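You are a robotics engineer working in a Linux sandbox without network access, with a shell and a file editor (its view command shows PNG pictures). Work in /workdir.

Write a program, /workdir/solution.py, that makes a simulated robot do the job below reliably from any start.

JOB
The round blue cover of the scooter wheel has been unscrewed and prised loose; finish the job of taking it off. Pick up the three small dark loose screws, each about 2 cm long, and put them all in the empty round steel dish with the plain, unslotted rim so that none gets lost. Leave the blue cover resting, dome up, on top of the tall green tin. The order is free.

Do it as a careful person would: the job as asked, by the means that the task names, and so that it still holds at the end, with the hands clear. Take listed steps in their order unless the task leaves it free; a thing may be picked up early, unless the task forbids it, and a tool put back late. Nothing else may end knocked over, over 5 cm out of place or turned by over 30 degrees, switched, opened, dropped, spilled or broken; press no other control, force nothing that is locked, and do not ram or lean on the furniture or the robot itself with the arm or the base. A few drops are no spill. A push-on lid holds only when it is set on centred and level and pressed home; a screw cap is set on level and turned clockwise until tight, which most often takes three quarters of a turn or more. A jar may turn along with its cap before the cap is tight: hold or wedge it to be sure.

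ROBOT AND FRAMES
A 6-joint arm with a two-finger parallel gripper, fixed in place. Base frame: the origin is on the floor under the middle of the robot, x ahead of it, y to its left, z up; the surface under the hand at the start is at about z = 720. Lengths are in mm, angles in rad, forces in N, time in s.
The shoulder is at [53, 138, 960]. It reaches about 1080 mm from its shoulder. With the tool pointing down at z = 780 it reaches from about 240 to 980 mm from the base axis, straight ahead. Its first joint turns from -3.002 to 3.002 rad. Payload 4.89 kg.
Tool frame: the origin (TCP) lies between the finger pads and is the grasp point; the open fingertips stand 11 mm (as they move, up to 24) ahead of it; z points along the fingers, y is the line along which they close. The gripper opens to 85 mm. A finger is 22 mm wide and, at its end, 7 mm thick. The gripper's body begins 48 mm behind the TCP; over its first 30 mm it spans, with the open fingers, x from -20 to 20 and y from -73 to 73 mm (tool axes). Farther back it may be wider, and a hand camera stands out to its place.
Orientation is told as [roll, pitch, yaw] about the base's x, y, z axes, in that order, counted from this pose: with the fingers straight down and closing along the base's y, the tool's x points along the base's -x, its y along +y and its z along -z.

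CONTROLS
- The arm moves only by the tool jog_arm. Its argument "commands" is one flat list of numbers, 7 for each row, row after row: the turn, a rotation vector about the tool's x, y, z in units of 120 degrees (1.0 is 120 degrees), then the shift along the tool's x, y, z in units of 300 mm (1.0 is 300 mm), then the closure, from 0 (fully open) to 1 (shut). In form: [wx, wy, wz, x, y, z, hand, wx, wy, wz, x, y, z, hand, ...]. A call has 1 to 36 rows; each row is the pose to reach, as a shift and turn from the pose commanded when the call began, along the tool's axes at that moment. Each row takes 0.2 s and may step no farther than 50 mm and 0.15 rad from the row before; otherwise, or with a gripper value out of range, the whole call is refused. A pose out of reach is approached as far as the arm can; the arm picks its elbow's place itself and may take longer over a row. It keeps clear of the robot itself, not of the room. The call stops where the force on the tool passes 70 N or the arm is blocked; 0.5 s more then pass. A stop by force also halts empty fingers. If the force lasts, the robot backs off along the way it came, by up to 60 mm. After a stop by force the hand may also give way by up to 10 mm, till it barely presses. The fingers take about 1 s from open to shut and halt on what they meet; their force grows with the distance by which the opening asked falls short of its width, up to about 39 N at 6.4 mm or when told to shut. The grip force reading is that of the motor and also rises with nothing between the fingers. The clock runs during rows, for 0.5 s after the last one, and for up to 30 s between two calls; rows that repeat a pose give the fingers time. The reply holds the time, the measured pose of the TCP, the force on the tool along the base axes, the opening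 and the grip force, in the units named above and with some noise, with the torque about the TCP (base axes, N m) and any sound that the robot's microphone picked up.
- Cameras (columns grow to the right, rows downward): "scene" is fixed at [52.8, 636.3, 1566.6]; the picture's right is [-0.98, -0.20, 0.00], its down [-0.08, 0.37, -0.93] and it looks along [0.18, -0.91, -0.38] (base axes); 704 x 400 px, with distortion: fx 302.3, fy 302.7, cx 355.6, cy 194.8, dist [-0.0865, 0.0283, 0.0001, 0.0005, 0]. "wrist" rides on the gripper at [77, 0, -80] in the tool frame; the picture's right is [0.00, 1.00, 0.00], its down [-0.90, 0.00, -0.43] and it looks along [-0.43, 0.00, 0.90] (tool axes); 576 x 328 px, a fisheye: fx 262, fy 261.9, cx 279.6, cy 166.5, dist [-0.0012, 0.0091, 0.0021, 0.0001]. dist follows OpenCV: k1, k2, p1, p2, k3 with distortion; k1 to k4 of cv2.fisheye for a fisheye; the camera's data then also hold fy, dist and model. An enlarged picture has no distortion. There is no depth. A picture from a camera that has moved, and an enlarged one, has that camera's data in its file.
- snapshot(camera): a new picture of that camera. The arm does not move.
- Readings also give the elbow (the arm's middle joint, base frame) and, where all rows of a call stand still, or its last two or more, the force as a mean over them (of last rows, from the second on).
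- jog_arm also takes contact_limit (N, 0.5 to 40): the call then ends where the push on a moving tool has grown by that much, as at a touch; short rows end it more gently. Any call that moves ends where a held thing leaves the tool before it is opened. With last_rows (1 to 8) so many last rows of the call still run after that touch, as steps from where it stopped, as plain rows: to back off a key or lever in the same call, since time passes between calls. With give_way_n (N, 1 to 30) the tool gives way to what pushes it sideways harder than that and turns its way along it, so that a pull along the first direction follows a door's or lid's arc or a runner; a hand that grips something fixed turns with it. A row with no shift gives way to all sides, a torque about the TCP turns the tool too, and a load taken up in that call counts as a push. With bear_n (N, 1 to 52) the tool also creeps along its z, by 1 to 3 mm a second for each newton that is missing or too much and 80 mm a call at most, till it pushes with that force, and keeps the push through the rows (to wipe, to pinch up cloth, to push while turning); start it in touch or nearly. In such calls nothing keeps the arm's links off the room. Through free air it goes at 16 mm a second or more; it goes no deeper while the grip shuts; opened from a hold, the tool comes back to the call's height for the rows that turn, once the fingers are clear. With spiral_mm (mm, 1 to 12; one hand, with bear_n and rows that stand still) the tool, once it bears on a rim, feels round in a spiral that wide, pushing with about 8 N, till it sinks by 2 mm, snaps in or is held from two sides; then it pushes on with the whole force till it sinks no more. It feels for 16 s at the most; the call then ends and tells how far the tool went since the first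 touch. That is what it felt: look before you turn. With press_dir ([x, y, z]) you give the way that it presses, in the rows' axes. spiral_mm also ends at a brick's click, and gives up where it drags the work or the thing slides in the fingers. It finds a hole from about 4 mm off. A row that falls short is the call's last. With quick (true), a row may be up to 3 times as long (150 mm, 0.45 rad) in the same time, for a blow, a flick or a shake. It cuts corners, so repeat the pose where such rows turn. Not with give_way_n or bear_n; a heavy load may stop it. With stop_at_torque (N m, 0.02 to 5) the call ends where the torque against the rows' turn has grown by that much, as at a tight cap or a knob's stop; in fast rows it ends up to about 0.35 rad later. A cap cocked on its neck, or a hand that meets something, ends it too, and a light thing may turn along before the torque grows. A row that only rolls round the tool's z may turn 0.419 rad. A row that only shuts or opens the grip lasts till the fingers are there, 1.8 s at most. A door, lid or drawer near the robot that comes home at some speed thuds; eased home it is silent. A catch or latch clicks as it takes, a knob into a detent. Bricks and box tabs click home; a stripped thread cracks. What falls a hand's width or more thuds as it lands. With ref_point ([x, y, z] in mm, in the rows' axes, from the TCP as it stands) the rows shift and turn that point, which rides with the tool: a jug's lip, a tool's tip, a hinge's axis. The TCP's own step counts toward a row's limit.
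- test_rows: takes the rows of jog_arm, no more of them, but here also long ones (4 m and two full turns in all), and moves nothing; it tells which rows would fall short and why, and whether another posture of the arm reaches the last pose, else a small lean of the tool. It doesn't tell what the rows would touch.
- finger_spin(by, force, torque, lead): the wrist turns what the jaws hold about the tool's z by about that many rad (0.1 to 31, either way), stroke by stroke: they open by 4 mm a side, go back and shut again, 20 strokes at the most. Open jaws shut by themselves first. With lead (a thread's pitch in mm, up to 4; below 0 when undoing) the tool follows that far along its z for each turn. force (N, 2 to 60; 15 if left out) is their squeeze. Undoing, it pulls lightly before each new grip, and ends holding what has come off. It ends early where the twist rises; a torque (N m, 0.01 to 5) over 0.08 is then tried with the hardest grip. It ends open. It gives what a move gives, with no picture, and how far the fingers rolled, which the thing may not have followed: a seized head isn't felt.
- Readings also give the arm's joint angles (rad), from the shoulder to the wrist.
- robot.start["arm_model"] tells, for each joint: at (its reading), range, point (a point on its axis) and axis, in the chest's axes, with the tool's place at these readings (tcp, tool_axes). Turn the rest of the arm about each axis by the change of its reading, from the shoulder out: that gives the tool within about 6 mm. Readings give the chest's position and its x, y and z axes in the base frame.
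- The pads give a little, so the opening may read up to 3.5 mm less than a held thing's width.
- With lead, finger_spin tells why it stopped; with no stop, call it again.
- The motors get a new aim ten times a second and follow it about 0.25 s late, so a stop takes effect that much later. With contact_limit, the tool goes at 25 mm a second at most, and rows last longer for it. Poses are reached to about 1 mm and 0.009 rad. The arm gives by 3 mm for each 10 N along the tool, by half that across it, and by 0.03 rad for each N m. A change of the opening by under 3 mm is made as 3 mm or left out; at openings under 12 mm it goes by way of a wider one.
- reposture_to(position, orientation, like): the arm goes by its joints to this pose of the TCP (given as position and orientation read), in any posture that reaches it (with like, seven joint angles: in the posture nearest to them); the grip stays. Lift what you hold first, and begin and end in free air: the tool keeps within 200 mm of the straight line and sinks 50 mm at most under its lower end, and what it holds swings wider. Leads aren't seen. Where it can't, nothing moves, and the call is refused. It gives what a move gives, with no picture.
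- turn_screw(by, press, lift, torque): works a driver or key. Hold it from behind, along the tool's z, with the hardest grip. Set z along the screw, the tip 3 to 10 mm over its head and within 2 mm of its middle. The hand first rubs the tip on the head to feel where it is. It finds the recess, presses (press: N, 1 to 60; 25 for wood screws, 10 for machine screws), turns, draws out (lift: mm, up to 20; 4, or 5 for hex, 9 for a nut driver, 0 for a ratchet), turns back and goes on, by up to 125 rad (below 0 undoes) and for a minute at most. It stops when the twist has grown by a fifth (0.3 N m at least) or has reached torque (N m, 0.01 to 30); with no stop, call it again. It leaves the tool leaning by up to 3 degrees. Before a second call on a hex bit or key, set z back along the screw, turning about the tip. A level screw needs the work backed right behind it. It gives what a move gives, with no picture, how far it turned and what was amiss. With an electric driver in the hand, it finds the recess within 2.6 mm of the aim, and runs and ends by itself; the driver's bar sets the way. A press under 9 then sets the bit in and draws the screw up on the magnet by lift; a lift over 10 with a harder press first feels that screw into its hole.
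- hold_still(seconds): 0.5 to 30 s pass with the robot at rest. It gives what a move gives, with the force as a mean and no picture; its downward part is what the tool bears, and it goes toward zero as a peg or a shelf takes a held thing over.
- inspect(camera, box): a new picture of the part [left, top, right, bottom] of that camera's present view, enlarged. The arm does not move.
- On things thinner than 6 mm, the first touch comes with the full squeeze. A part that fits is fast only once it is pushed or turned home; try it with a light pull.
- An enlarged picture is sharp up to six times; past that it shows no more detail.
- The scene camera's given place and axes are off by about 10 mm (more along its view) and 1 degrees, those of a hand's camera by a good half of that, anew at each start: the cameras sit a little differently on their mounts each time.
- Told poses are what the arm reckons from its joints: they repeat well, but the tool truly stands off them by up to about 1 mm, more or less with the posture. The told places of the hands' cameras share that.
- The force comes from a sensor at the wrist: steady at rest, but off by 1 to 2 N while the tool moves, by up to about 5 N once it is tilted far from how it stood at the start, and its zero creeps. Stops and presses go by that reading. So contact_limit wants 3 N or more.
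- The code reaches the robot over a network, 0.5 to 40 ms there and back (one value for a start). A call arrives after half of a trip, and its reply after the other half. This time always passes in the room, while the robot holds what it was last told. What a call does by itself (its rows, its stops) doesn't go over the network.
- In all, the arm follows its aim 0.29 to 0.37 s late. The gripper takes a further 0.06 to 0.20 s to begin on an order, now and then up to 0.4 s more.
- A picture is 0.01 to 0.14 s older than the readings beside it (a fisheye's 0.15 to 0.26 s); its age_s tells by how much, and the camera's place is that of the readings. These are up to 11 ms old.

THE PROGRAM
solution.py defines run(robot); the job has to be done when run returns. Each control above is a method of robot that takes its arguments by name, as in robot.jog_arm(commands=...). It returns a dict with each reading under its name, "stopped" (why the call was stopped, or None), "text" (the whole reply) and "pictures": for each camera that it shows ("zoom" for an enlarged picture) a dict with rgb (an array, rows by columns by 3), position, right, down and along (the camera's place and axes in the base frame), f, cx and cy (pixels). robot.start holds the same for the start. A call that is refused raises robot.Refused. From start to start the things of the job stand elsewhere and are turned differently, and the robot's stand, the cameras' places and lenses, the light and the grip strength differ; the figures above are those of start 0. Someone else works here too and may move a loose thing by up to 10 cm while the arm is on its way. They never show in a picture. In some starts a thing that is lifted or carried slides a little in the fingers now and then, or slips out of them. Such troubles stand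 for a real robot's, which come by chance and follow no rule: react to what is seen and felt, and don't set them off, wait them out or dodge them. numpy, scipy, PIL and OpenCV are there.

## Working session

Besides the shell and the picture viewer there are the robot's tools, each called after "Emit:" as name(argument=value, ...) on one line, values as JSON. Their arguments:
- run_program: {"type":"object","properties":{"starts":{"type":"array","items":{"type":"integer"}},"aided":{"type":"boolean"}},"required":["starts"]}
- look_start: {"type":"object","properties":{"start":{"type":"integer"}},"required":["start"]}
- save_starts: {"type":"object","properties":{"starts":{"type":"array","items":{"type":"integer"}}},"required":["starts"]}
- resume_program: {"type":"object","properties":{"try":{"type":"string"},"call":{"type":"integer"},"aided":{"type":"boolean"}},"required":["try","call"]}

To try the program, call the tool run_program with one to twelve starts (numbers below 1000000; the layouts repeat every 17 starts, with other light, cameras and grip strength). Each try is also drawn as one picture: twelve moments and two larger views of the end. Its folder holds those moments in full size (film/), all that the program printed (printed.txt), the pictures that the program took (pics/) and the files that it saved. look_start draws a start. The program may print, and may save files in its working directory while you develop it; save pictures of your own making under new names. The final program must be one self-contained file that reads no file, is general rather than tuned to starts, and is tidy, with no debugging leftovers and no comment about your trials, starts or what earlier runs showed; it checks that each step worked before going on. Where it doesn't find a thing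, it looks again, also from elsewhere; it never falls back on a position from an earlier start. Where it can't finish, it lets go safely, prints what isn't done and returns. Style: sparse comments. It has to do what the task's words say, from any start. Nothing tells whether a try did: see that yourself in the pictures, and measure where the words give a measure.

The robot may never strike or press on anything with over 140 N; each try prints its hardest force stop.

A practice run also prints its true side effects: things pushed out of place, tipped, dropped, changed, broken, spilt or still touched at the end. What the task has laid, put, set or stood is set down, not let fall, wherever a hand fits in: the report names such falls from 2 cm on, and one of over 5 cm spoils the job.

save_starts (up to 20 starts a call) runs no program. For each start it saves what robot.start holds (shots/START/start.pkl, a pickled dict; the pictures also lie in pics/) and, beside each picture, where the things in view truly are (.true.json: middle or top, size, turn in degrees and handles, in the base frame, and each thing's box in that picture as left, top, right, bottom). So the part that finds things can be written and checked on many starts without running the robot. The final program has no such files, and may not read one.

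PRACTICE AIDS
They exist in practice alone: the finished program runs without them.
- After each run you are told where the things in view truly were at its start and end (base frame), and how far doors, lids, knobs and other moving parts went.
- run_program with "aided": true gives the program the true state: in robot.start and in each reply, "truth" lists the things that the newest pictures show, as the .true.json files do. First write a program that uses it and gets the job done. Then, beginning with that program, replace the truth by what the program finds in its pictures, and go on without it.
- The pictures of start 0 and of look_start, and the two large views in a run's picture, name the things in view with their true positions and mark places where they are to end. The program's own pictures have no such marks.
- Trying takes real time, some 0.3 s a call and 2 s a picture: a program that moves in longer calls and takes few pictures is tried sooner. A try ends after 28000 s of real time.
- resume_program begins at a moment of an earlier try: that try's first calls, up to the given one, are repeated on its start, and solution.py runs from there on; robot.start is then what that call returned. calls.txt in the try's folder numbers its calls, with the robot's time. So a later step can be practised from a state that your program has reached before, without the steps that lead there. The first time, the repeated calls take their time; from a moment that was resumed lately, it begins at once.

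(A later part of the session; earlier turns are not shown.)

View /workdir/v/m3.png

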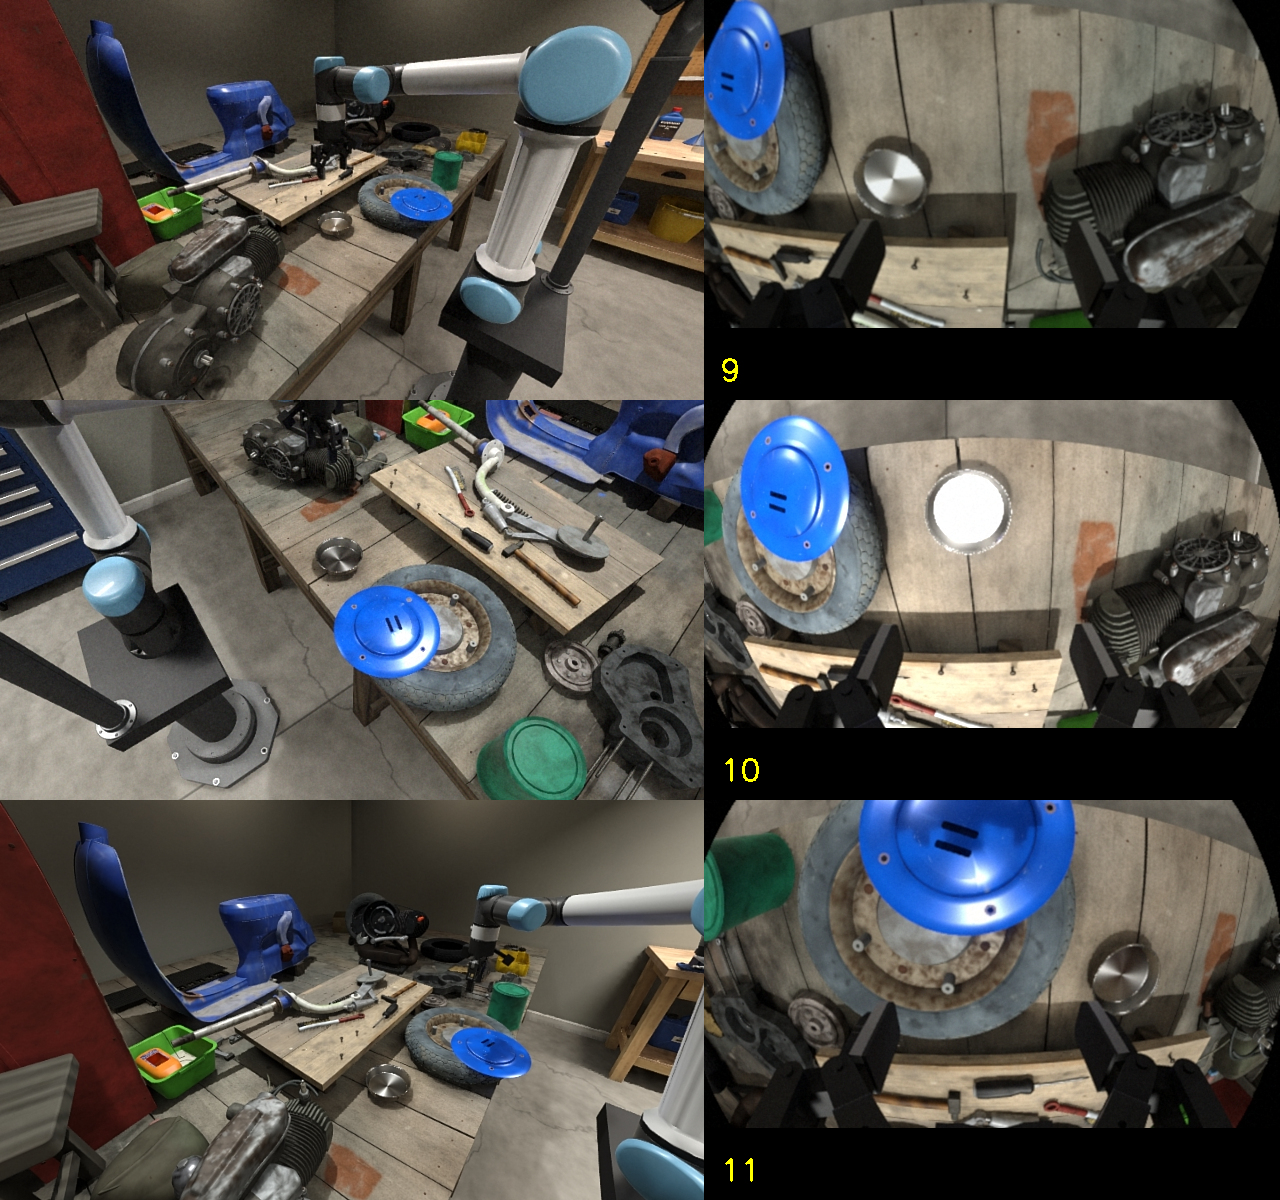

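View /workdir/v/m4.png

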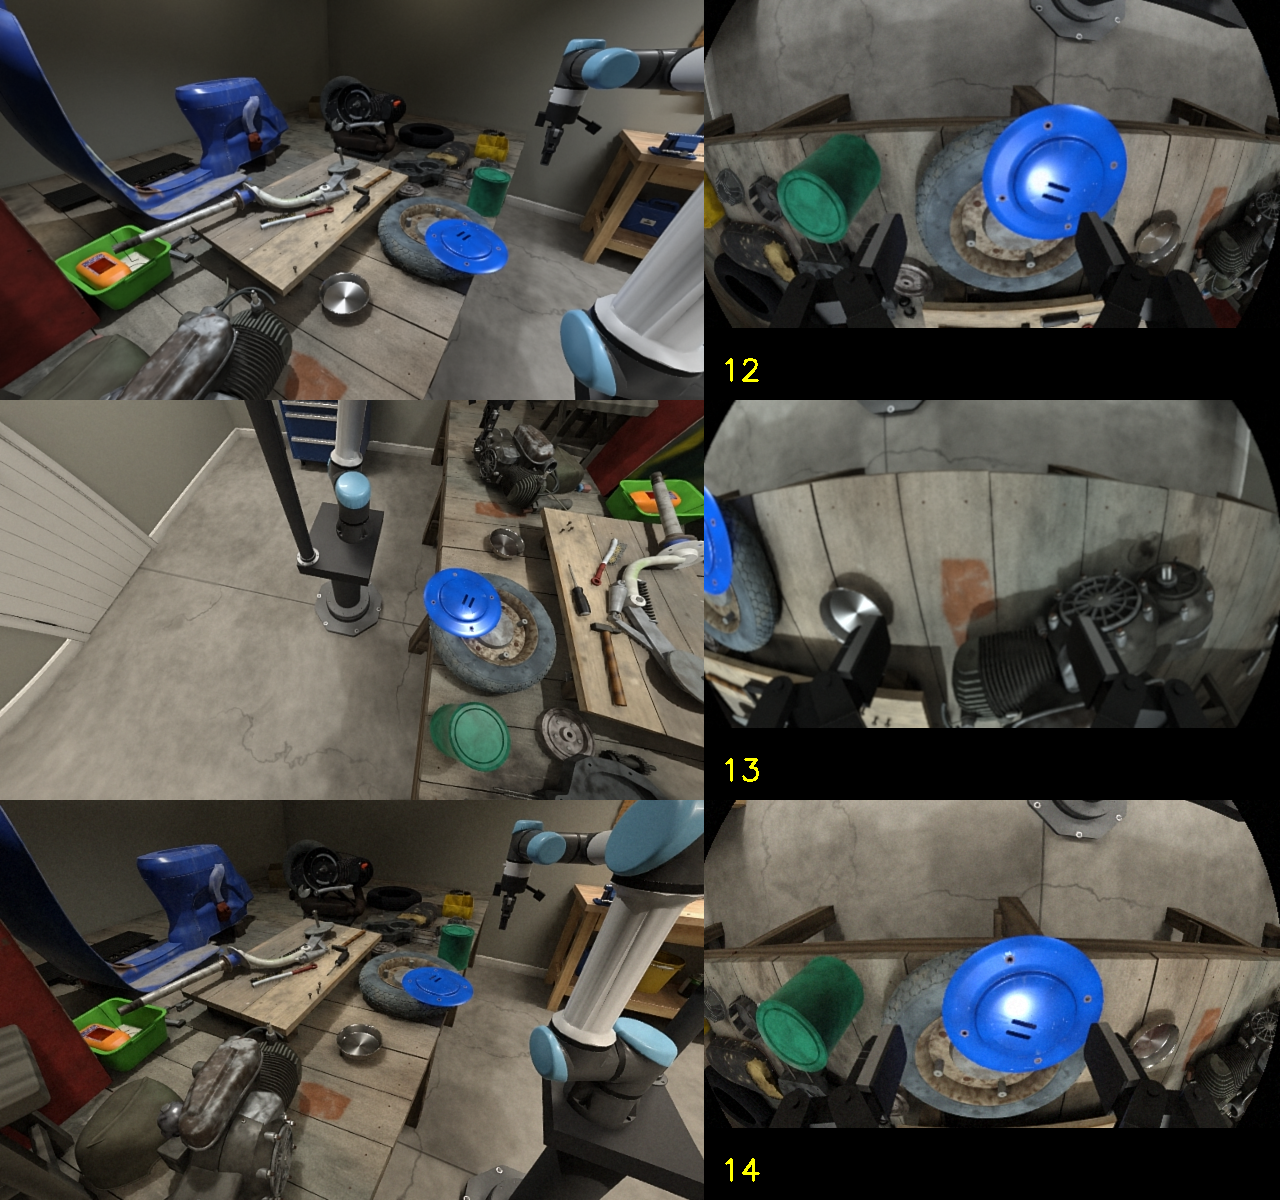

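```bash
cd /workdir; cat > lib0.py <<'EOF'
import numpy as np, cv2, pickle
from scipy.spatial.transform import Rotation as Rot
DOWN = np.diag([-1.0, 1.0, -1.0])
def down(yaw=0.0, pitch=0.0, roll=0.0):
    return Rot.from_euler('z', yaw).as_matrix() @ Rot.from_euler('xy', [roll, pitch]).as_matrix() @ DOWN
def side(heading, dip=0.0, flip=1):
    z = np.array([np.cos(heading)*np.cos(dip), np.sin(heading)*np.cos(dip), -np.sin(dip)])
    x = flip*np.array([np.sin(heading), -np.cos(heading), 0.0])
    return np.column_stack([x, np.cross(z, x), z])
class Arm:
    def __init__(s, robot):
        s.robot = robot; s.closure = 0.0; s.n = 0; s.take(robot.start); s.log=[]
    def take(s, r):
        s.r = r
        s.p = np.array(r['position'], float)
        s.R = Rot.from_euler('xyz', r['orientation']).as_matrix() @ DOWN
        return r
    def rows(s, p, R, step=40.0, turn=0.12):
        d = s.R.T @ (np.asarray(p, float) - s.p)
        w = Rot.from_matrix(s.R.T @ R).as_rotvec()
        n = int(max(1, np.ceil(np.linalg.norm(d)/step), np.ceil(np.linalg.norm(w)/turn)))
        return [list(w*k/n/(2*np.pi/3)) + list(d*k/n/300) + [s.closure] for k in range(1, n+1)]
    def move(s, p, R=None, step=40.0, **kw):
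        R = s.R if R is None else R
        while True:
            rows = s.rows(p, R, step)
            r = s.take(s.robot.jog_arm(commands=[float(v) for row in rows[:36] for v in row], **kw))
            if len(rows) <= 36 or r['stopped']: break
        print('move', np.round(p,1), '->', s.p, r['orientation'], r['stopped'], r['ft_force'], r['joint angles'], r['finger_gap'], list(r.get('pictures',{})))
        return r
    def grip(s, c):
        s.closure = c
        r = s.take(s.robot.jog_arm(commands=[0.0]*6+[float(c)]))
        print('grip', c, r['finger_gap'], r['grasp_force'], r['ft_force'], r['moment'], s.p)
        return r
    def snap(s, box=None, cam='wrist'):
        r = s.robot.snapshot(camera=cam) if box is None else s.robot.inspect(camera=cam, box=box)
        pic = r['pictures'][cam if box is None else 'zoom']
        s.log.append(dict(pic=pic, p=s.p, R=s.R, truth=r.get('truth')))
        return pic
EOF
cat lib0.py > solution.py; cat >> solution.py <<'EOF'
def run(robot):
    a = Arm(robot)
    r=a.move([780,60,1080], down(0,-0.35))
    print(r['text'])
    a.snap()
    p=a.snap([190,110,370,230])
    print({k:(v if k!='rgb' else v.shape) for k,v in p.items()})
    r=a.move([880,70,960], down(0,0))
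    a.snap()
    a.snap([190,60,370,240])
    a.move([838,124,900], down(0,0))
    a.snap()
    p=a.snap([230,130,330,230])
    print({k:(v if k!='rgb' else v.shape) for k,v in p.items()})
    a.grip(0.65)
    a.snap()
    a.grip(1.0)
    a.snap()
    a.grip(0.0)
    a.move([650,0,1050], down(0,0))
    a.move([650,-28,900], down(0,0))
    a.snap()
    a.move([550,-100,1080], down(0,0))
    a.move([550,-290,1080], down(0,0))
    a.snap()
    a.move([560,-730,1100], down(0,0))
    a.snap()
    a.move([500,-100,1080], down(0,0))
    for h in [-0.5,-0.8,-1.05,-1.3]:
      for f in (1,-1):
        R=side(h,0,f); p=np.array([500,-290,815.])-R[:,2]*170
        rows=a.rows(p,R,step=1e4,turn=10)
        try:
            print(h,f,p,robot.test_rows(commands=[float(v) for row in rows for v in row])['text'])
        except robot.Refused as e: print('ref',e)
    pickle.dump(a.log,open('log.pkl','wb'))
EOF
```

```text
(no output)
```

Emit:
run_program(starts=[0], aided=true)

```text
start 0: the program ran to its end; ended at 25 s after 31 calls; force stops 0; side effects: none; picture: runs/002_start0/film.png
truly, at the start (base frame, mm): cover screw middle [908.0, -9.0, 860.0], turned 138.0 degrees; steel parts dish middle [649.0, -28.0, 741.0], turned -17.0 degrees; cover screw middle [897.0, 60.0, 860.0], turned -153.0 degrees; cover screw middle [838.0, 124.0, 860.0], turned -54.0 degrees; wheel cover middle [500.0, -290.0, 824.0], turned -90.0 degrees; grease tin middle [510.0, -752.0, 809.0], turned -175.0 degrees; spark plug middle [791.0, 301.0, 926.0], turned -90.0 degrees
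truly, at the end (base frame, mm): cover screw middle [908.0, -9.0, 860.0], turned 138.0 degrees; steel parts dish middle [649.0, -28.0, 741.0], turned -17.0 degrees; cover screw middle [897.0, 60.0, 860.0], turned -153.0 degrees; cover screw middle [838.0, 124.0, 860.0], turned -54.0 degrees; wheel cover middle [500.0, -290.0, 824.0], turned -90.0 degrees; grease tin middle [510.0, -752.0, 809.0], turned -175.0 degrees; scooter wheel middle [620.0, -350.0, 767.0], turned -90.0 degrees
100.1 1079.7] [-0.002, -0.005, 0.0] None [-0.3, 0.4, 0.0] [-0.473, -0.014, 0.0, 1.749, 1.74, 1.571, -0.473] 84.8 []
move [ 550 -290 1080] -> [ 549.7 -290.8 1078.9] [0.003, 0.005, 0.0] None [-0.2, 0.2, 0.3] [-0.773, 0.159, 0.0, 1.56, 1.714, 1.573, -0.773] 84.8 []
move [ 560 -730 1100] -> [ 557.2 -671.9 1096.4] [-0.004, -0.002, 0.0] None [0.1, 0.5, 0.0] [-1.094, 1.079, 0.0, 0.024, 1.105, 1.571, -1.094] 84.8 []
move [ 500 -100 1080] -> [ 500.9  -99.1 1081.2] [-0.002, -0.002, 0.0] None [0.2, 0.2, 0.3] [-0.522, -0.134, 0.0, 1.854, 1.723, 1.573, -0.522] 84.8 []
-0.5 1 [ 350.81096448 -208.49765844  815.        ] would fall short: row 1 (row 1: the arm would meet the robot's body; short by 158.0 mm and 0.89 rad; no clear posture reaches the last pose from here)
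-0.5 -1 [ 350.81096448 -208.49765844  815.        ] would fall short: row 1 (row 1: the arm would meet the robot's body; short by 155.0 mm and 1.152 rad; no clear posture reaches the last pose from here)
-0.8 1 [ 381.55985941 -168.04946455  815.        ] would fall short: row 1 (row 1: the arm would meet the robot's body; short by 86.0 mm and 0.489 rad; no clear posture reaches the last pose from here; it does with the tool turned by [0.0, 0.0, -0.262] rad about the base axes)
-0.8 -1 [ 381.55985941 -168.04946455  815.        ] would fall short: row 1 (row 1: the arm would meet the robot's body; short by 161.0 mm and 1.414 rad; no clear posture reaches the last pose from here; it does with the tool turned by [0.0, 0.0, -0.262] rad about the base axes)
-1.05 1 [ 415.41292186 -142.53805165  815.        ] would fall short: row 1 (row 1: joint 4 at its end (1 is at the shoulder); short by 44.0 mm and 0.262 rad; another posture of the arm reaches the last pose)
-1.05 -1 [ 415.41292186 -142.53805165  815.        ] would fall short: row 1 (row 1: the arm would meet the robot's body; short by 156.0 mm and 1.536 rad; another posture of the arm reaches the last pose)
-1.3 1 [ 454.52519913 -126.19510848  815.        ] would fall short: row 1 (row 1: the arm would meet the robot's body; short by 26.0 mm and 0.157 rad; no clear posture reaches the last pose from here; it does with the tool turned by [-0.244, -0.07, 0.0] rad about the base axes)
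-1.3 -1 [ 454.52519913 -126.19510848  815.        ] would fall short: row 1 (row 1: the arm would meet the robot's body; short by 143.0 mm and 1.536 rad; no clear posture reaches the last pose from here; it does with the tool turned by [0.244, 0.07, 0.0] rad about the base axes)
```

```bash
cd /workdir; ls runs/002_start0 runs/002_start0/pics; head -c 3500 runs/002_start0/printed.txt
```

```text
runs/002_start0:
calls.txt
film
film.png
log.pkl
pics
printed.txt
solution.py

runs/002_start0/pics:
000_scene.json
000_scene.png
000_wrist.json
000_wrist.png
002_wrist.json
002_wrist.png
003_zoom.json
003_zoom.png
005_wrist.json
005_wrist.png
006_zoom.json
006_zoom.png
009_wrist.json
009_wrist.png
010_zoom.json
010_zoom.png
012_wrist.json
012_wrist.png
014_wrist.json
014_wrist.png
019_wrist.json
019_wrist.png
023_wrist.json
023_wrist.png
025_wrist.json
025_wrist.png
move [ 780   60 1080] -> [ 779.8   60.1 1079.6] [0.0, -0.347, 0.002] None [0.4, -0.3, 0.4] [-0.117, 0.36, 0.0, 1.429, 2.133, 1.531, -0.112] 85.1 []
time: 2.3
position: [779.8, 60.1, 1079.6]
orientation: [0.0, -0.347, 0.002]
ft_force: [0.4, -0.3, 0.4]
moment: [0.02, 0.07, 0.0]
finger_gap: 85.1
grasp_force: 0.1
joint angles: [-0.117, 0.36, 0.0, 1.429, 2.133, 1.531, -0.112]
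elbow: [209.1, -11.2, 1358.0]
joints allow a turn about the tool's z of: [3.142, -2.793]
chest position: [-0.1, 0.1, 959.8]
chest axes: [[1.0, -0.0001, 0.0001], [0.0001, 1.0, 0.0], [-0.0001, 0.0, 1.0]]
{'position': array([ 680.9,   59.6, 1128.4]), 'right': array([-0.0011,  1.    ,  0.0026]), 'down': array([ 0.7024, -0.0011,  0.7118]), 'along': array([ 0.7118,  0.0027, -0.7024]), 'f': 788.4, 'cx': 286.5, 'cy': 276.3, 'age_s': 0.169, 'rgb': (576, 576, 3)}
move [880  70 960] -> [879.8  70.2 960.7] [-0.003, 0.0, 0.0] None [-0.1, -0.1, -0.2] [-0.077, 0.857, 0.0, 0.803, 1.662, 1.574, -0.077] 85.1 []
move [838 124 900] -> [839.  123.9 900.2] [0.005, 0.0, 0.0] None [-0.3, 0.1, 0.0] [-0.014, 0.792, 0.0, 1.08, 1.873, 1.566, -0.014] 85.1 []
{'position': array([762.5, 123.4, 979.8]), 'right': array([5.0e-04, 1.0e+00, 6.5e-03]), 'down': array([ 0.9027, -0.0032,  0.4302]), 'along': array([ 0.4302,  0.0057, -0.9027]), 'f': 1460.8, 'cx': 285.3, 'cy': 208.4, 'age_s': 0.192, 'rgb': (576, 576, 3)}
grip 0.65 29.6 0.0 [-0.1, 0.1, -0.1] [-0.02, 0.0, 0.0] [839.  123.9 900.2]
grip 1.0 0.0 31.1 [0.1, -0.1, 0.2] [0.01, 0.03, 0.0] [839.  123.9 900.2]
grip 0.0 84.8 0.0 [0.0, 0.1, 0.1] [-0.02, 0.01, 0.0] [839.  123.9 900.2]
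move [ 650    0 1050] -> [6.4980e+02 7.0000e-01 1.0499e+03] [-0.002, -0.004, 0.0] None [-0.8, 0.1, 0.1] [-0.229, 0.215, 0.0, 1.573, 1.791, 1.571, -0.229] 84.8 []
move [650 -28 900] -> [649.5 -27.9 900.1] [-0.002, 0.0, 0.0] None [0.5, 0.1, -0.3] [-0.276, 0.356, 0.0, 1.801, 2.157, 1.573, -0.276] 84.8 []
move [ 550 -100 1080] -> [ 550.  -100.1 1079.7] [-0.002, -0.005, 0.0] None [-0.3, 0.4, 0.0] [-0.473, -0.014, 0.0, 1.749, 1.74, 1.571, -0.473] 84.8 []
move [ 550 -290 1080] -> [ 549.7 -290.8 1078.9] [0.003, 0.005, 0.0] None [-0.2, 0.2, 0.3] [-0.773, 0.159, 0.0, 1.56, 1.714, 1.573, -0.773] 84.8 []
move [ 560 -730 1100] -> [ 557.2 -671.9 1096.4] [-0.004, -0.002, 0.0] None [0.1, 0.5, 0.0] [-1.094, 1.079, 0.0, 0.024, 1.105, 1.571, -1.094] 84.8 []
move [ 500 -100 1080] -> [ 500.9  -99.1 1081.2] [-0.002, -0.002, 0.0] None [0.2, 0.2, 0.3] [-0.522, -0.134, 0.0, 1.854, 1.723, 1.573, -0.522] 84.8 []
-0.5 1 [ 350.81096448 -208.49765844  815.        ] would fall short: row 1 (row 1: the arm would meet the robot's body; short by 158.0 mm and 0.89 rad; no clear posture reaches the last pose from here)
-0.5 -1 [ 350.81096448 -208.49765844  815.        ] would fall short: row 1 (row 1: the arm would meet the robot's body; short by 155.0 mm and 1.152 rad; no clear posture reaches the last pose from here)
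-0.8 1 [ 381.55985941 -168.04946455  815.        ] would fall short: row 1 (row 1: the arm would meet the robot's body; short by 86.0 mm and 0.489 rad; no clear posture reaches the last pose from here; it does with the tool turned by [0.0, 0.0, -0.262] rad about the base axes)
-0.8 -1 [ 381.55985941 -168.04946455  815.        ] would fall short: row 1 (row 1: the arm would meet the robot's body; short by 161.0 mm and 1.414 rad; no clear posture reaches the last pose from here; it does with the tool turned by [0.0, 0.0, -0.262] rad about the base axes)
-1.05 1 [ 415.41292186 -142.53805165  815.      
```

View /workdir/runs/002_start0/film.png

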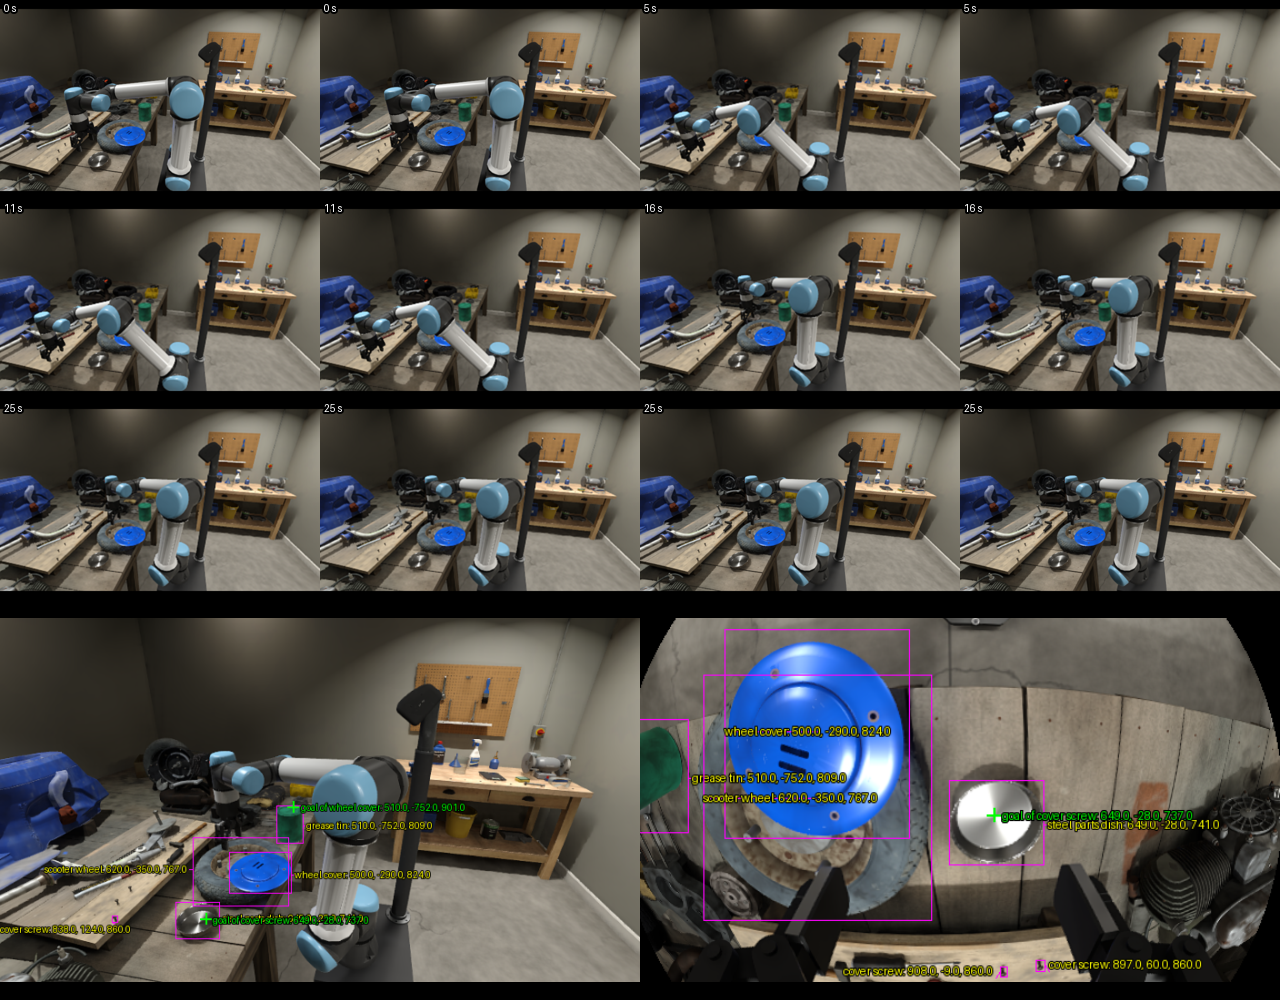

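```bash
cd /workdir; cat > mont.py <<'EOF'
import sys,cv2,numpy as np,glob,os
def mont(ims,out,cols=3,w=None):
    if w: ims=[cv2.resize(i,(w,int(i.shape[0]*w/i.shape[1])),interpolation=cv2.INTER_AREA) for i in ims]
    rows=[]
    W=max(i.shape[1] for i in ims)
    for k in range(0,len(ims),cols):
        g=ims[k:k+cols];H=max(i.shape[0] for i in g)
        r=np.zeros((H,W*cols,3),np.uint8)
        for j,i in enumerate(g): r[:i.shape[0],j*W:j*W+i.shape[1]]=i
        rows.append(r)
    cv2.imwrite(out,np.vstack(rows))
if __name__=='__main__':
    out,cols,w=sys.argv[1],int(sys.argv[2]),int(sys.argv[3])
    ims=[]
    for f in sys.argv[4:]:
        i=cv2.imread(f);cv2.putText(i,os.path.basename(f)[:-4],(5,20),0,0.6,(0,255,255),2);ims.append(i)
    mont(ims,out,cols,w or None)
EOF
P=runs/002_start0/pics; python3 mont.py v/a.png 3 0 $P/*zoom.png $P/00[2-9]_wrist.png $P/0[12]*_wrist.png
```

```text
(no output)
```

View /workdir/v/a.png

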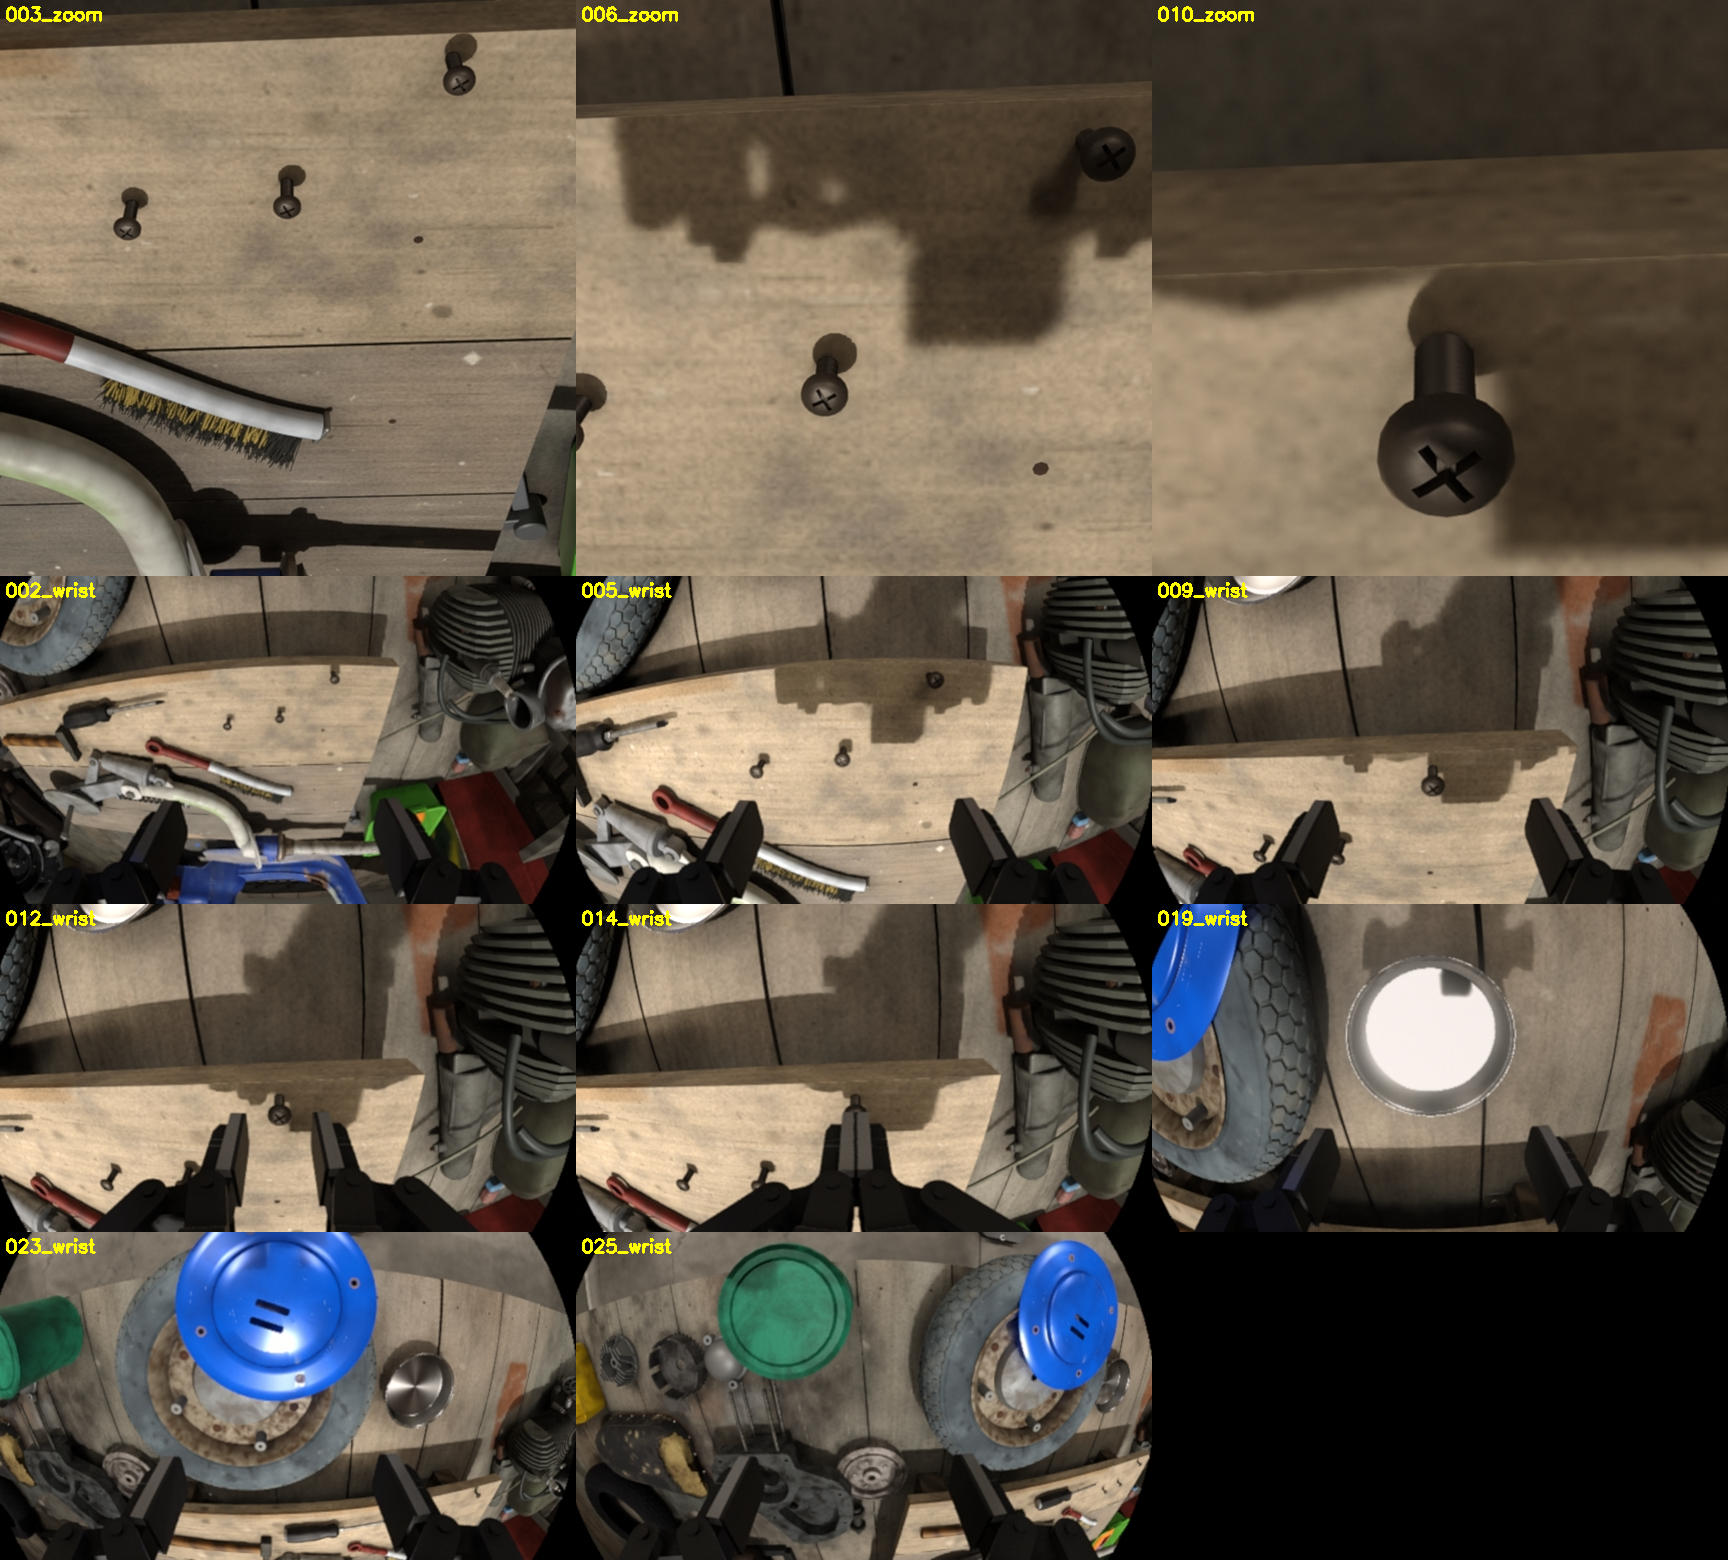

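```bash
cd /workdir; cat >> lib0.py <<'EOF'
class Kin:
    def __init__(s, start):
        m = start['arm_model']
        A = np.array(start['chest axes']).T; c = np.array(start['chest position'])
        s.at = np.array(m['at']); s.lo, s.hi = np.array(m['range']).T
        s.pt = np.array(m['point']) @ A.T + c; s.ax = np.array(m['axis']) @ A.T
        s.tcp = A @ m['tcp'] + c; s.R = A @ np.array(m['tool_axes']).T
        s.free = np.flatnonzero(s.hi > s.lo)
    def fk(s, q):
        R = np.eye(3); t = np.zeros(3); pts=[]; axs=[]
        for i in s.free:
            pts.append(R @ s.pt[i] + t); axs.append(R @ s.ax[i])
            Q = Rot.from_rotvec(s.ax[i]*(q[i]-s.at[i])).as_matrix()
            t = R @ (s.pt[i]-Q @ s.pt[i]) + t; R = R @ Q
        return R @ s.tcp + t, R @ s.R, np.array(pts), np.array(axs)
    def ik(s, p, R, q):
        q = np.array(q, float)
        for _ in range(80):
            fp, fR, pts, axs = s.fk(q)
            e = np.r_[p-fp, 300*Rot.from_matrix(R @ fR.T).as_rotvec()]
            if np.linalg.norm(e) < 0.3: return q
            J = np.vstack([np.cross(axs, fp-pts).T, 300*axs.T])
            d = np.linalg.solve(J.T @ J + 50*np.eye(6), J.T @ e)
            q[s.free] += d*min(1, 0.3/np.abs(d).max())
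            q = np.clip(q, s.lo, s.hi)
        return None
def rpy(R):
    return [float(v) for v in Rot.from_matrix(R @ DOWN).as_euler('xyz')]
EOF
cat > t1.py <<'EOF'
from lib0 import *
np.set_printoptions(precision=2,suppress=True,linewidth=150)
k=Kin(pickle.load(open('shots/0/start.pkl','rb')))
print(k.fk([-0.773, 0.159, 0.0, 1.56, 1.714, 1.573, -0.773])[0])
for c in [(500,-290),(450,-240),(550,-340),(450,-340)]:
  for h in [-0.2,-0.5,-0.8,-1.05,-1.3]:
    for f in (1,-1):
        R=side(h,0,f); p=np.array([*c,815.])-R[:,2]*165
        q=None
        for q7 in (-1.5,1.5):
            q=k.ik(p,R,[-0.4,0,0,2.3,0.8,-2.0,q7])
            if q is not None:break
        print(c,h,f,q,None if q is None else k.fk(q)[2][3:5].round().tolist())
EOF
python3 t1.py
```

```text
[ 549.53 -291.21 1079.  ]
(500, -290) -0.2 1 [-2.06  1.45  0.    2.41 -0.86 -0.29 -1.57] [[-11.0, -150.0, 715.0], [101.0, -209.0, 715.0]]
(500, -290) -0.2 -1 [-2.06  0.66  0.    2.73  1.82  0.29 -1.57] [[-11.0, -150.0, 915.0], [101.0, -209.0, 915.0]]
(500, -290) -0.5 1 None None
(500, -290) -0.5 -1 None None
(500, -290) -0.8 1 None None
(500, -290) -0.8 -1 None None
(500, -290) -1.05 1 [-0.32  0.62  0.    2.63  1.68 -2.3   1.57] [[258.0, -57.0, 915.0], [298.0, 63.0, 915.0]]
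(500, -290) -1.05 -1 [-0.32  0.62  0.    2.63  1.68 -2.3  -1.57] [[258.0, -58.0, 915.0], [298.0, 63.0, 915.0]]
(500, -290) -1.3 1 [-0.1   0.64  0.    2.33  1.4  -2.77  1.57] [[379.0, -24.0, 915.0], [391.0, 102.0, 915.0]]
(500, -290) -1.3 -1 [-0.1   0.64  0.    2.33  1.4  -2.77 -1.57] [[379.0, -24.0, 915.0], [391.0, 102.0, 915.0]]
(450, -240) -0.2 1 [-2.62  1.67  0.    2.5  -0.54 -0.85 -1.57] [[-12.0, -49.0, 715.0], [51.0, -159.0, 715.0]]
(450, -240) -0.2 -1 None None
(450, -240) -0.5 1 None None
(450, -240) -0.5 -1 None None
(450, -240) -0.8 1 None None
(450, -240) -0.8 -1 None None
(450, -240) -1.05 1 [-0.12  0.65  0.    2.71  1.79 -2.5   1.57] [[233.0, -13.0, 915.0], [248.0, 113.0, 915.0]]
(450, -240) -1.05 -1 [-0.12  0.65  0.    2.71  1.79 -2.5  -1.57] [[233.0, -13.0, 915.0], [248.0, 113.0, 915.0]]
(450, -240) -1.3 1 [ 0.06  0.62  0.    2.41  1.46 -2.93  1.57] [[349.0, 26.0, 915.0], [341.0, 152.0, 915.0]]
(450, -240) -1.3 -1 [ 0.06  0.62  0.    2.41  1.46 -2.93 -1.57] [[349.0, 26.0, 915.0], [341.0, 152.0, 915.0]]
(550, -340) -0.2 1 [-1.74  0.61  0.    2.53  1.54 -0.03  1.54] [[25.0, -241.0, 915.0], [151.0, -262.0, 915.0]]
(550, -340) -0.2 -1 [-1.74  0.62  0.    2.55  1.62 -0.03 -1.55] [[26.0, -235.0, 915.0], [151.0, -257.0, 915.0]]
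(550, -340) -0.5 1 [-1.58  0.7   0.    2.78  1.91 -0.49  1.57] [[66.0, -144.0, 915.0], [193.0, -145.0, 915.0]]
(550, -340) -0.5 -1 [-1.58  0.7   0.    2.78  1.91 -0.49 -1.57] [[66.0, -144.0, 915.0], [193.0, -145.0, 915.0]]
(550, -340) -0.8 1 [-0.91  0.66  0.    2.73  1.82 -1.46  1.57] [[166.0, -126.0, 915.0], [266.0, -48.0, 915.0]]
(550, -340) -0.8 -1 [-0.91  0.66  0.    2.73  1.82 -1.46 -1.57] [[166.0, -126.0, 915.0], [266.0, -48.0, 915.0]]
(550, -340) -1.05 1 [-0.44  0.61  0.    2.5   1.55 -2.18  1.57] [[294.0, -102.0, 915.0], [348.0, 13.0, 915.0]]
(550, -340) -1.05 -1 [-0.44  0.62  0.    2.5   1.55 -2.18 -1.57] [[294.0, -102.0, 915.0], [348.0, 13.0, 915.0]]
(550, -340) -1.3 1 [-0.22  0.66  0.    2.22  1.31 -2.65  1.57] [[414.0, -72.0, 915.0], [441.0, 52.0, 915.0]]
(550, -340) -1.3 -1 [-0.22  0.66  0.    2.22  1.32 -2.65 -1.57] [[413.0, -72.0, 915.0], [441.0, 52.0, 915.0]]
(450, -340) -0.2 1 [-2.15  1.34  0.    2.31 -1.06 -0.38 -1.57] [[-55.0, -190.0, 715.0], [51.0, -259.0, 715.0]]
(450, -340) -0.2 -1 [-2.15  0.62  0.    2.59  1.63  0.38 -1.57] [[-55.0, -190.0, 915.0], [51.0, -259.0, 915.0]]
(450, -340) -0.5 1 None None
(450, -340) -0.5 -1 None None
(450, -340) -0.8 1 None None
(450, -340) -0.8 -1 None None
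(450, -340) -1.05 1 [-0.72  0.73  0.    2.81  1.97 -1.9   1.57] [[163.0, -82.0, 915.0], [247.0, 13.0, 915.0]]
(450, -340) -1.05 -1 [-0.72  0.73  0.    2.81  1.97 -1.9  -1.57] [[163.0, -82.0, 915.0], [248.0, 13.0, 915.0]]
(450, -340) -1.3 1 [-0.3   0.62  0.    2.51  1.55 -2.57  1.57] [[303.0, -69.0, 915.0], [341.0, 52.0, 915.0]]
(450, -340) -1.3 -1 [-0.3   0.61  0.    2.51  1.55 -2.57 -1.57] [[303.0, -69.0, 915.0], [341.0, 52.0, 915.0]]
```

```bash
cd /workdir; cat lib0.py > solution.py; cat >> solution.py <<'EOF'
def run(robot):
    a = Arm(robot); k=Kin(robot.start)
    T={t['name']:np.array(t['centre']) for t in robot.start['truth']}
    c=T['wheel cover']
    R=side(-1.05,0,1); p=np.array([c[0],c[1],1050.])-R[:,2]*170
    a.move([520,-50,1100],down())
    q=k.ik(p,R,[-0.4,0,0,2.3,0.8,-2.0,1.5]); print(q)
    try:
        r=a.take(robot.reposture_to(position=list(p),orientation=rpy(R),like=list(q)))
        print(r['text'])
    except robot.Refused as e:
        print('refused',e); return
    a.snap(cam='scene')
    p[2]=900
    a.move(p,R); a.snap()
    a.grip(0.5)
    p[2]=850
    a.move(p,R,contact_limit=10); a.snap()
    p[2]=815
    a.move(p,R,contact_limit=10); a.snap(); a.snap([190,20,370,260]);a.snap(cam='scene')
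    p[2]=795
    a.move(p,R,contact_limit=10); a.snap(); a.snap([190,20,370,260])
    pickle.dump(a.log,open('log.pkl','wb'))
EOF
```

```text
(no output)
```

Emit:
run_program(starts=[2], aided=true)

```text
start 2: the program ran to its end; ended at 15 s after 15 calls; force stops 0; side effects: none; picture: runs/003_start2/film.png
truly, at the start (base frame, mm): steel parts dish middle [578.0, -19.0, 741.0], turned 87.0 degrees; wheel cover middle [500.0, -290.0, 824.0], turned -90.0 degrees; grease tin middle [549.0, -753.0, 809.0], turned -1.0 degrees; spark plug middle [791.0, 301.0, 926.0], turned -90.0 degrees
truly, at the end (base frame, mm): steel parts dish middle [578.0, -19.0, 741.0], turned 87.0 degrees; wheel cover middle [500.0, -290.0, 824.0], turned -90.0 degrees; grease tin middle [549.0, -753.0, 809.0], turned -1.0 degrees; scooter wheel middle [620.0, -350.0, 767.0], turned -90.0 degrees
move [ 520  -50 1100] -> [ 519.8  -50.  1099.9] [0.004, -0.003, 0.0] None [0.1, -0.2, 0.4] [-0.405, -0.113, 0.0, 1.787, 1.676, 1.567, -0.405] 85.2 []
[-0.29949818 -0.29076915  0.          2.44833294  0.58664577 -2.32171588
  1.57087693]
time: 6.4
position: [415.8, -142.4, 1050.0]
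orientation: [-1.572, 0.0, 0.522]
ft_force: [-2.3, 0.8, 3.2]
moment: [0.45, 0.24, 0.27]
finger_gap: 85.2
grasp_force: 0.1
joint angles: [-0.302, -0.291, 0.0, 2.45, 0.588, -2.318, 1.571]
elbow: [-53.9, 43.0, 1367.1]
chest position: [-0.0, -0.2, 959.9]
chest axes: [[1.0, 0.0, 0.0], [0.0, 1.0, 0.0], [0.0, 0.0, 1.0]]
move [ 415.4 -142.5  900. ] -> [ 414.7 -142.2  899.5] [-1.574, 0.0, 0.519] None [-1.7, 0.3, 2.4] [-0.298, 0.22, 0.0, 2.634, 1.286, -2.325, 1.569] 85.2 []
grip 0.5 42.4 0.1 [-1.9, 0.1, 2.4] [0.37, 0.2, 0.29] [ 414.6 -142.3  899.4]
move [ 415.4 -142.5  850. ] -> [ 415.  -142.8  850.8] [-1.566, -0.002, 0.518] None [-2.6, 1.0, 2.8] [-0.3, 0.445, 0.0, 2.639, 1.506, -2.323, 1.578] 42.4 []
move [ 415.4 -142.5  815. ] -> [ 415.4 -142.5  814.9] [-1.574, 0.0, 0.527] None [-2.5, 0.4, 2.9] [-0.305, 0.63, 0.0, 2.634, 1.696, -2.311, 1.569] 42.4 []
move [ 415.4 -142.5  795. ] -> [ 415.4 -142.4  795.2] [-1.574, -0.002, 0.517] None [-2.4, 0.3, 2.9] [-0.297, 0.721, 0.0, 2.613, 1.768, -2.327, 1.569] 42.4 []
```

```bash
cd /workdir; P=runs/003_start2/pics; python3 mont.py v/a.png 2 0 $P/0*[1-9]_wrist.png $P/0[1-9]0_wrist.png $P/*zoom.png $P/0*[1-9]_scene.png 2>&1 | tail -1; ls $P | grep png
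```

```text
000_scene.png
000_wrist.png
004_scene.png
006_wrist.png
010_wrist.png
012_wrist.png
013_zoom.png
014_scene.png
016_wrist.png
017_zoom.png
```

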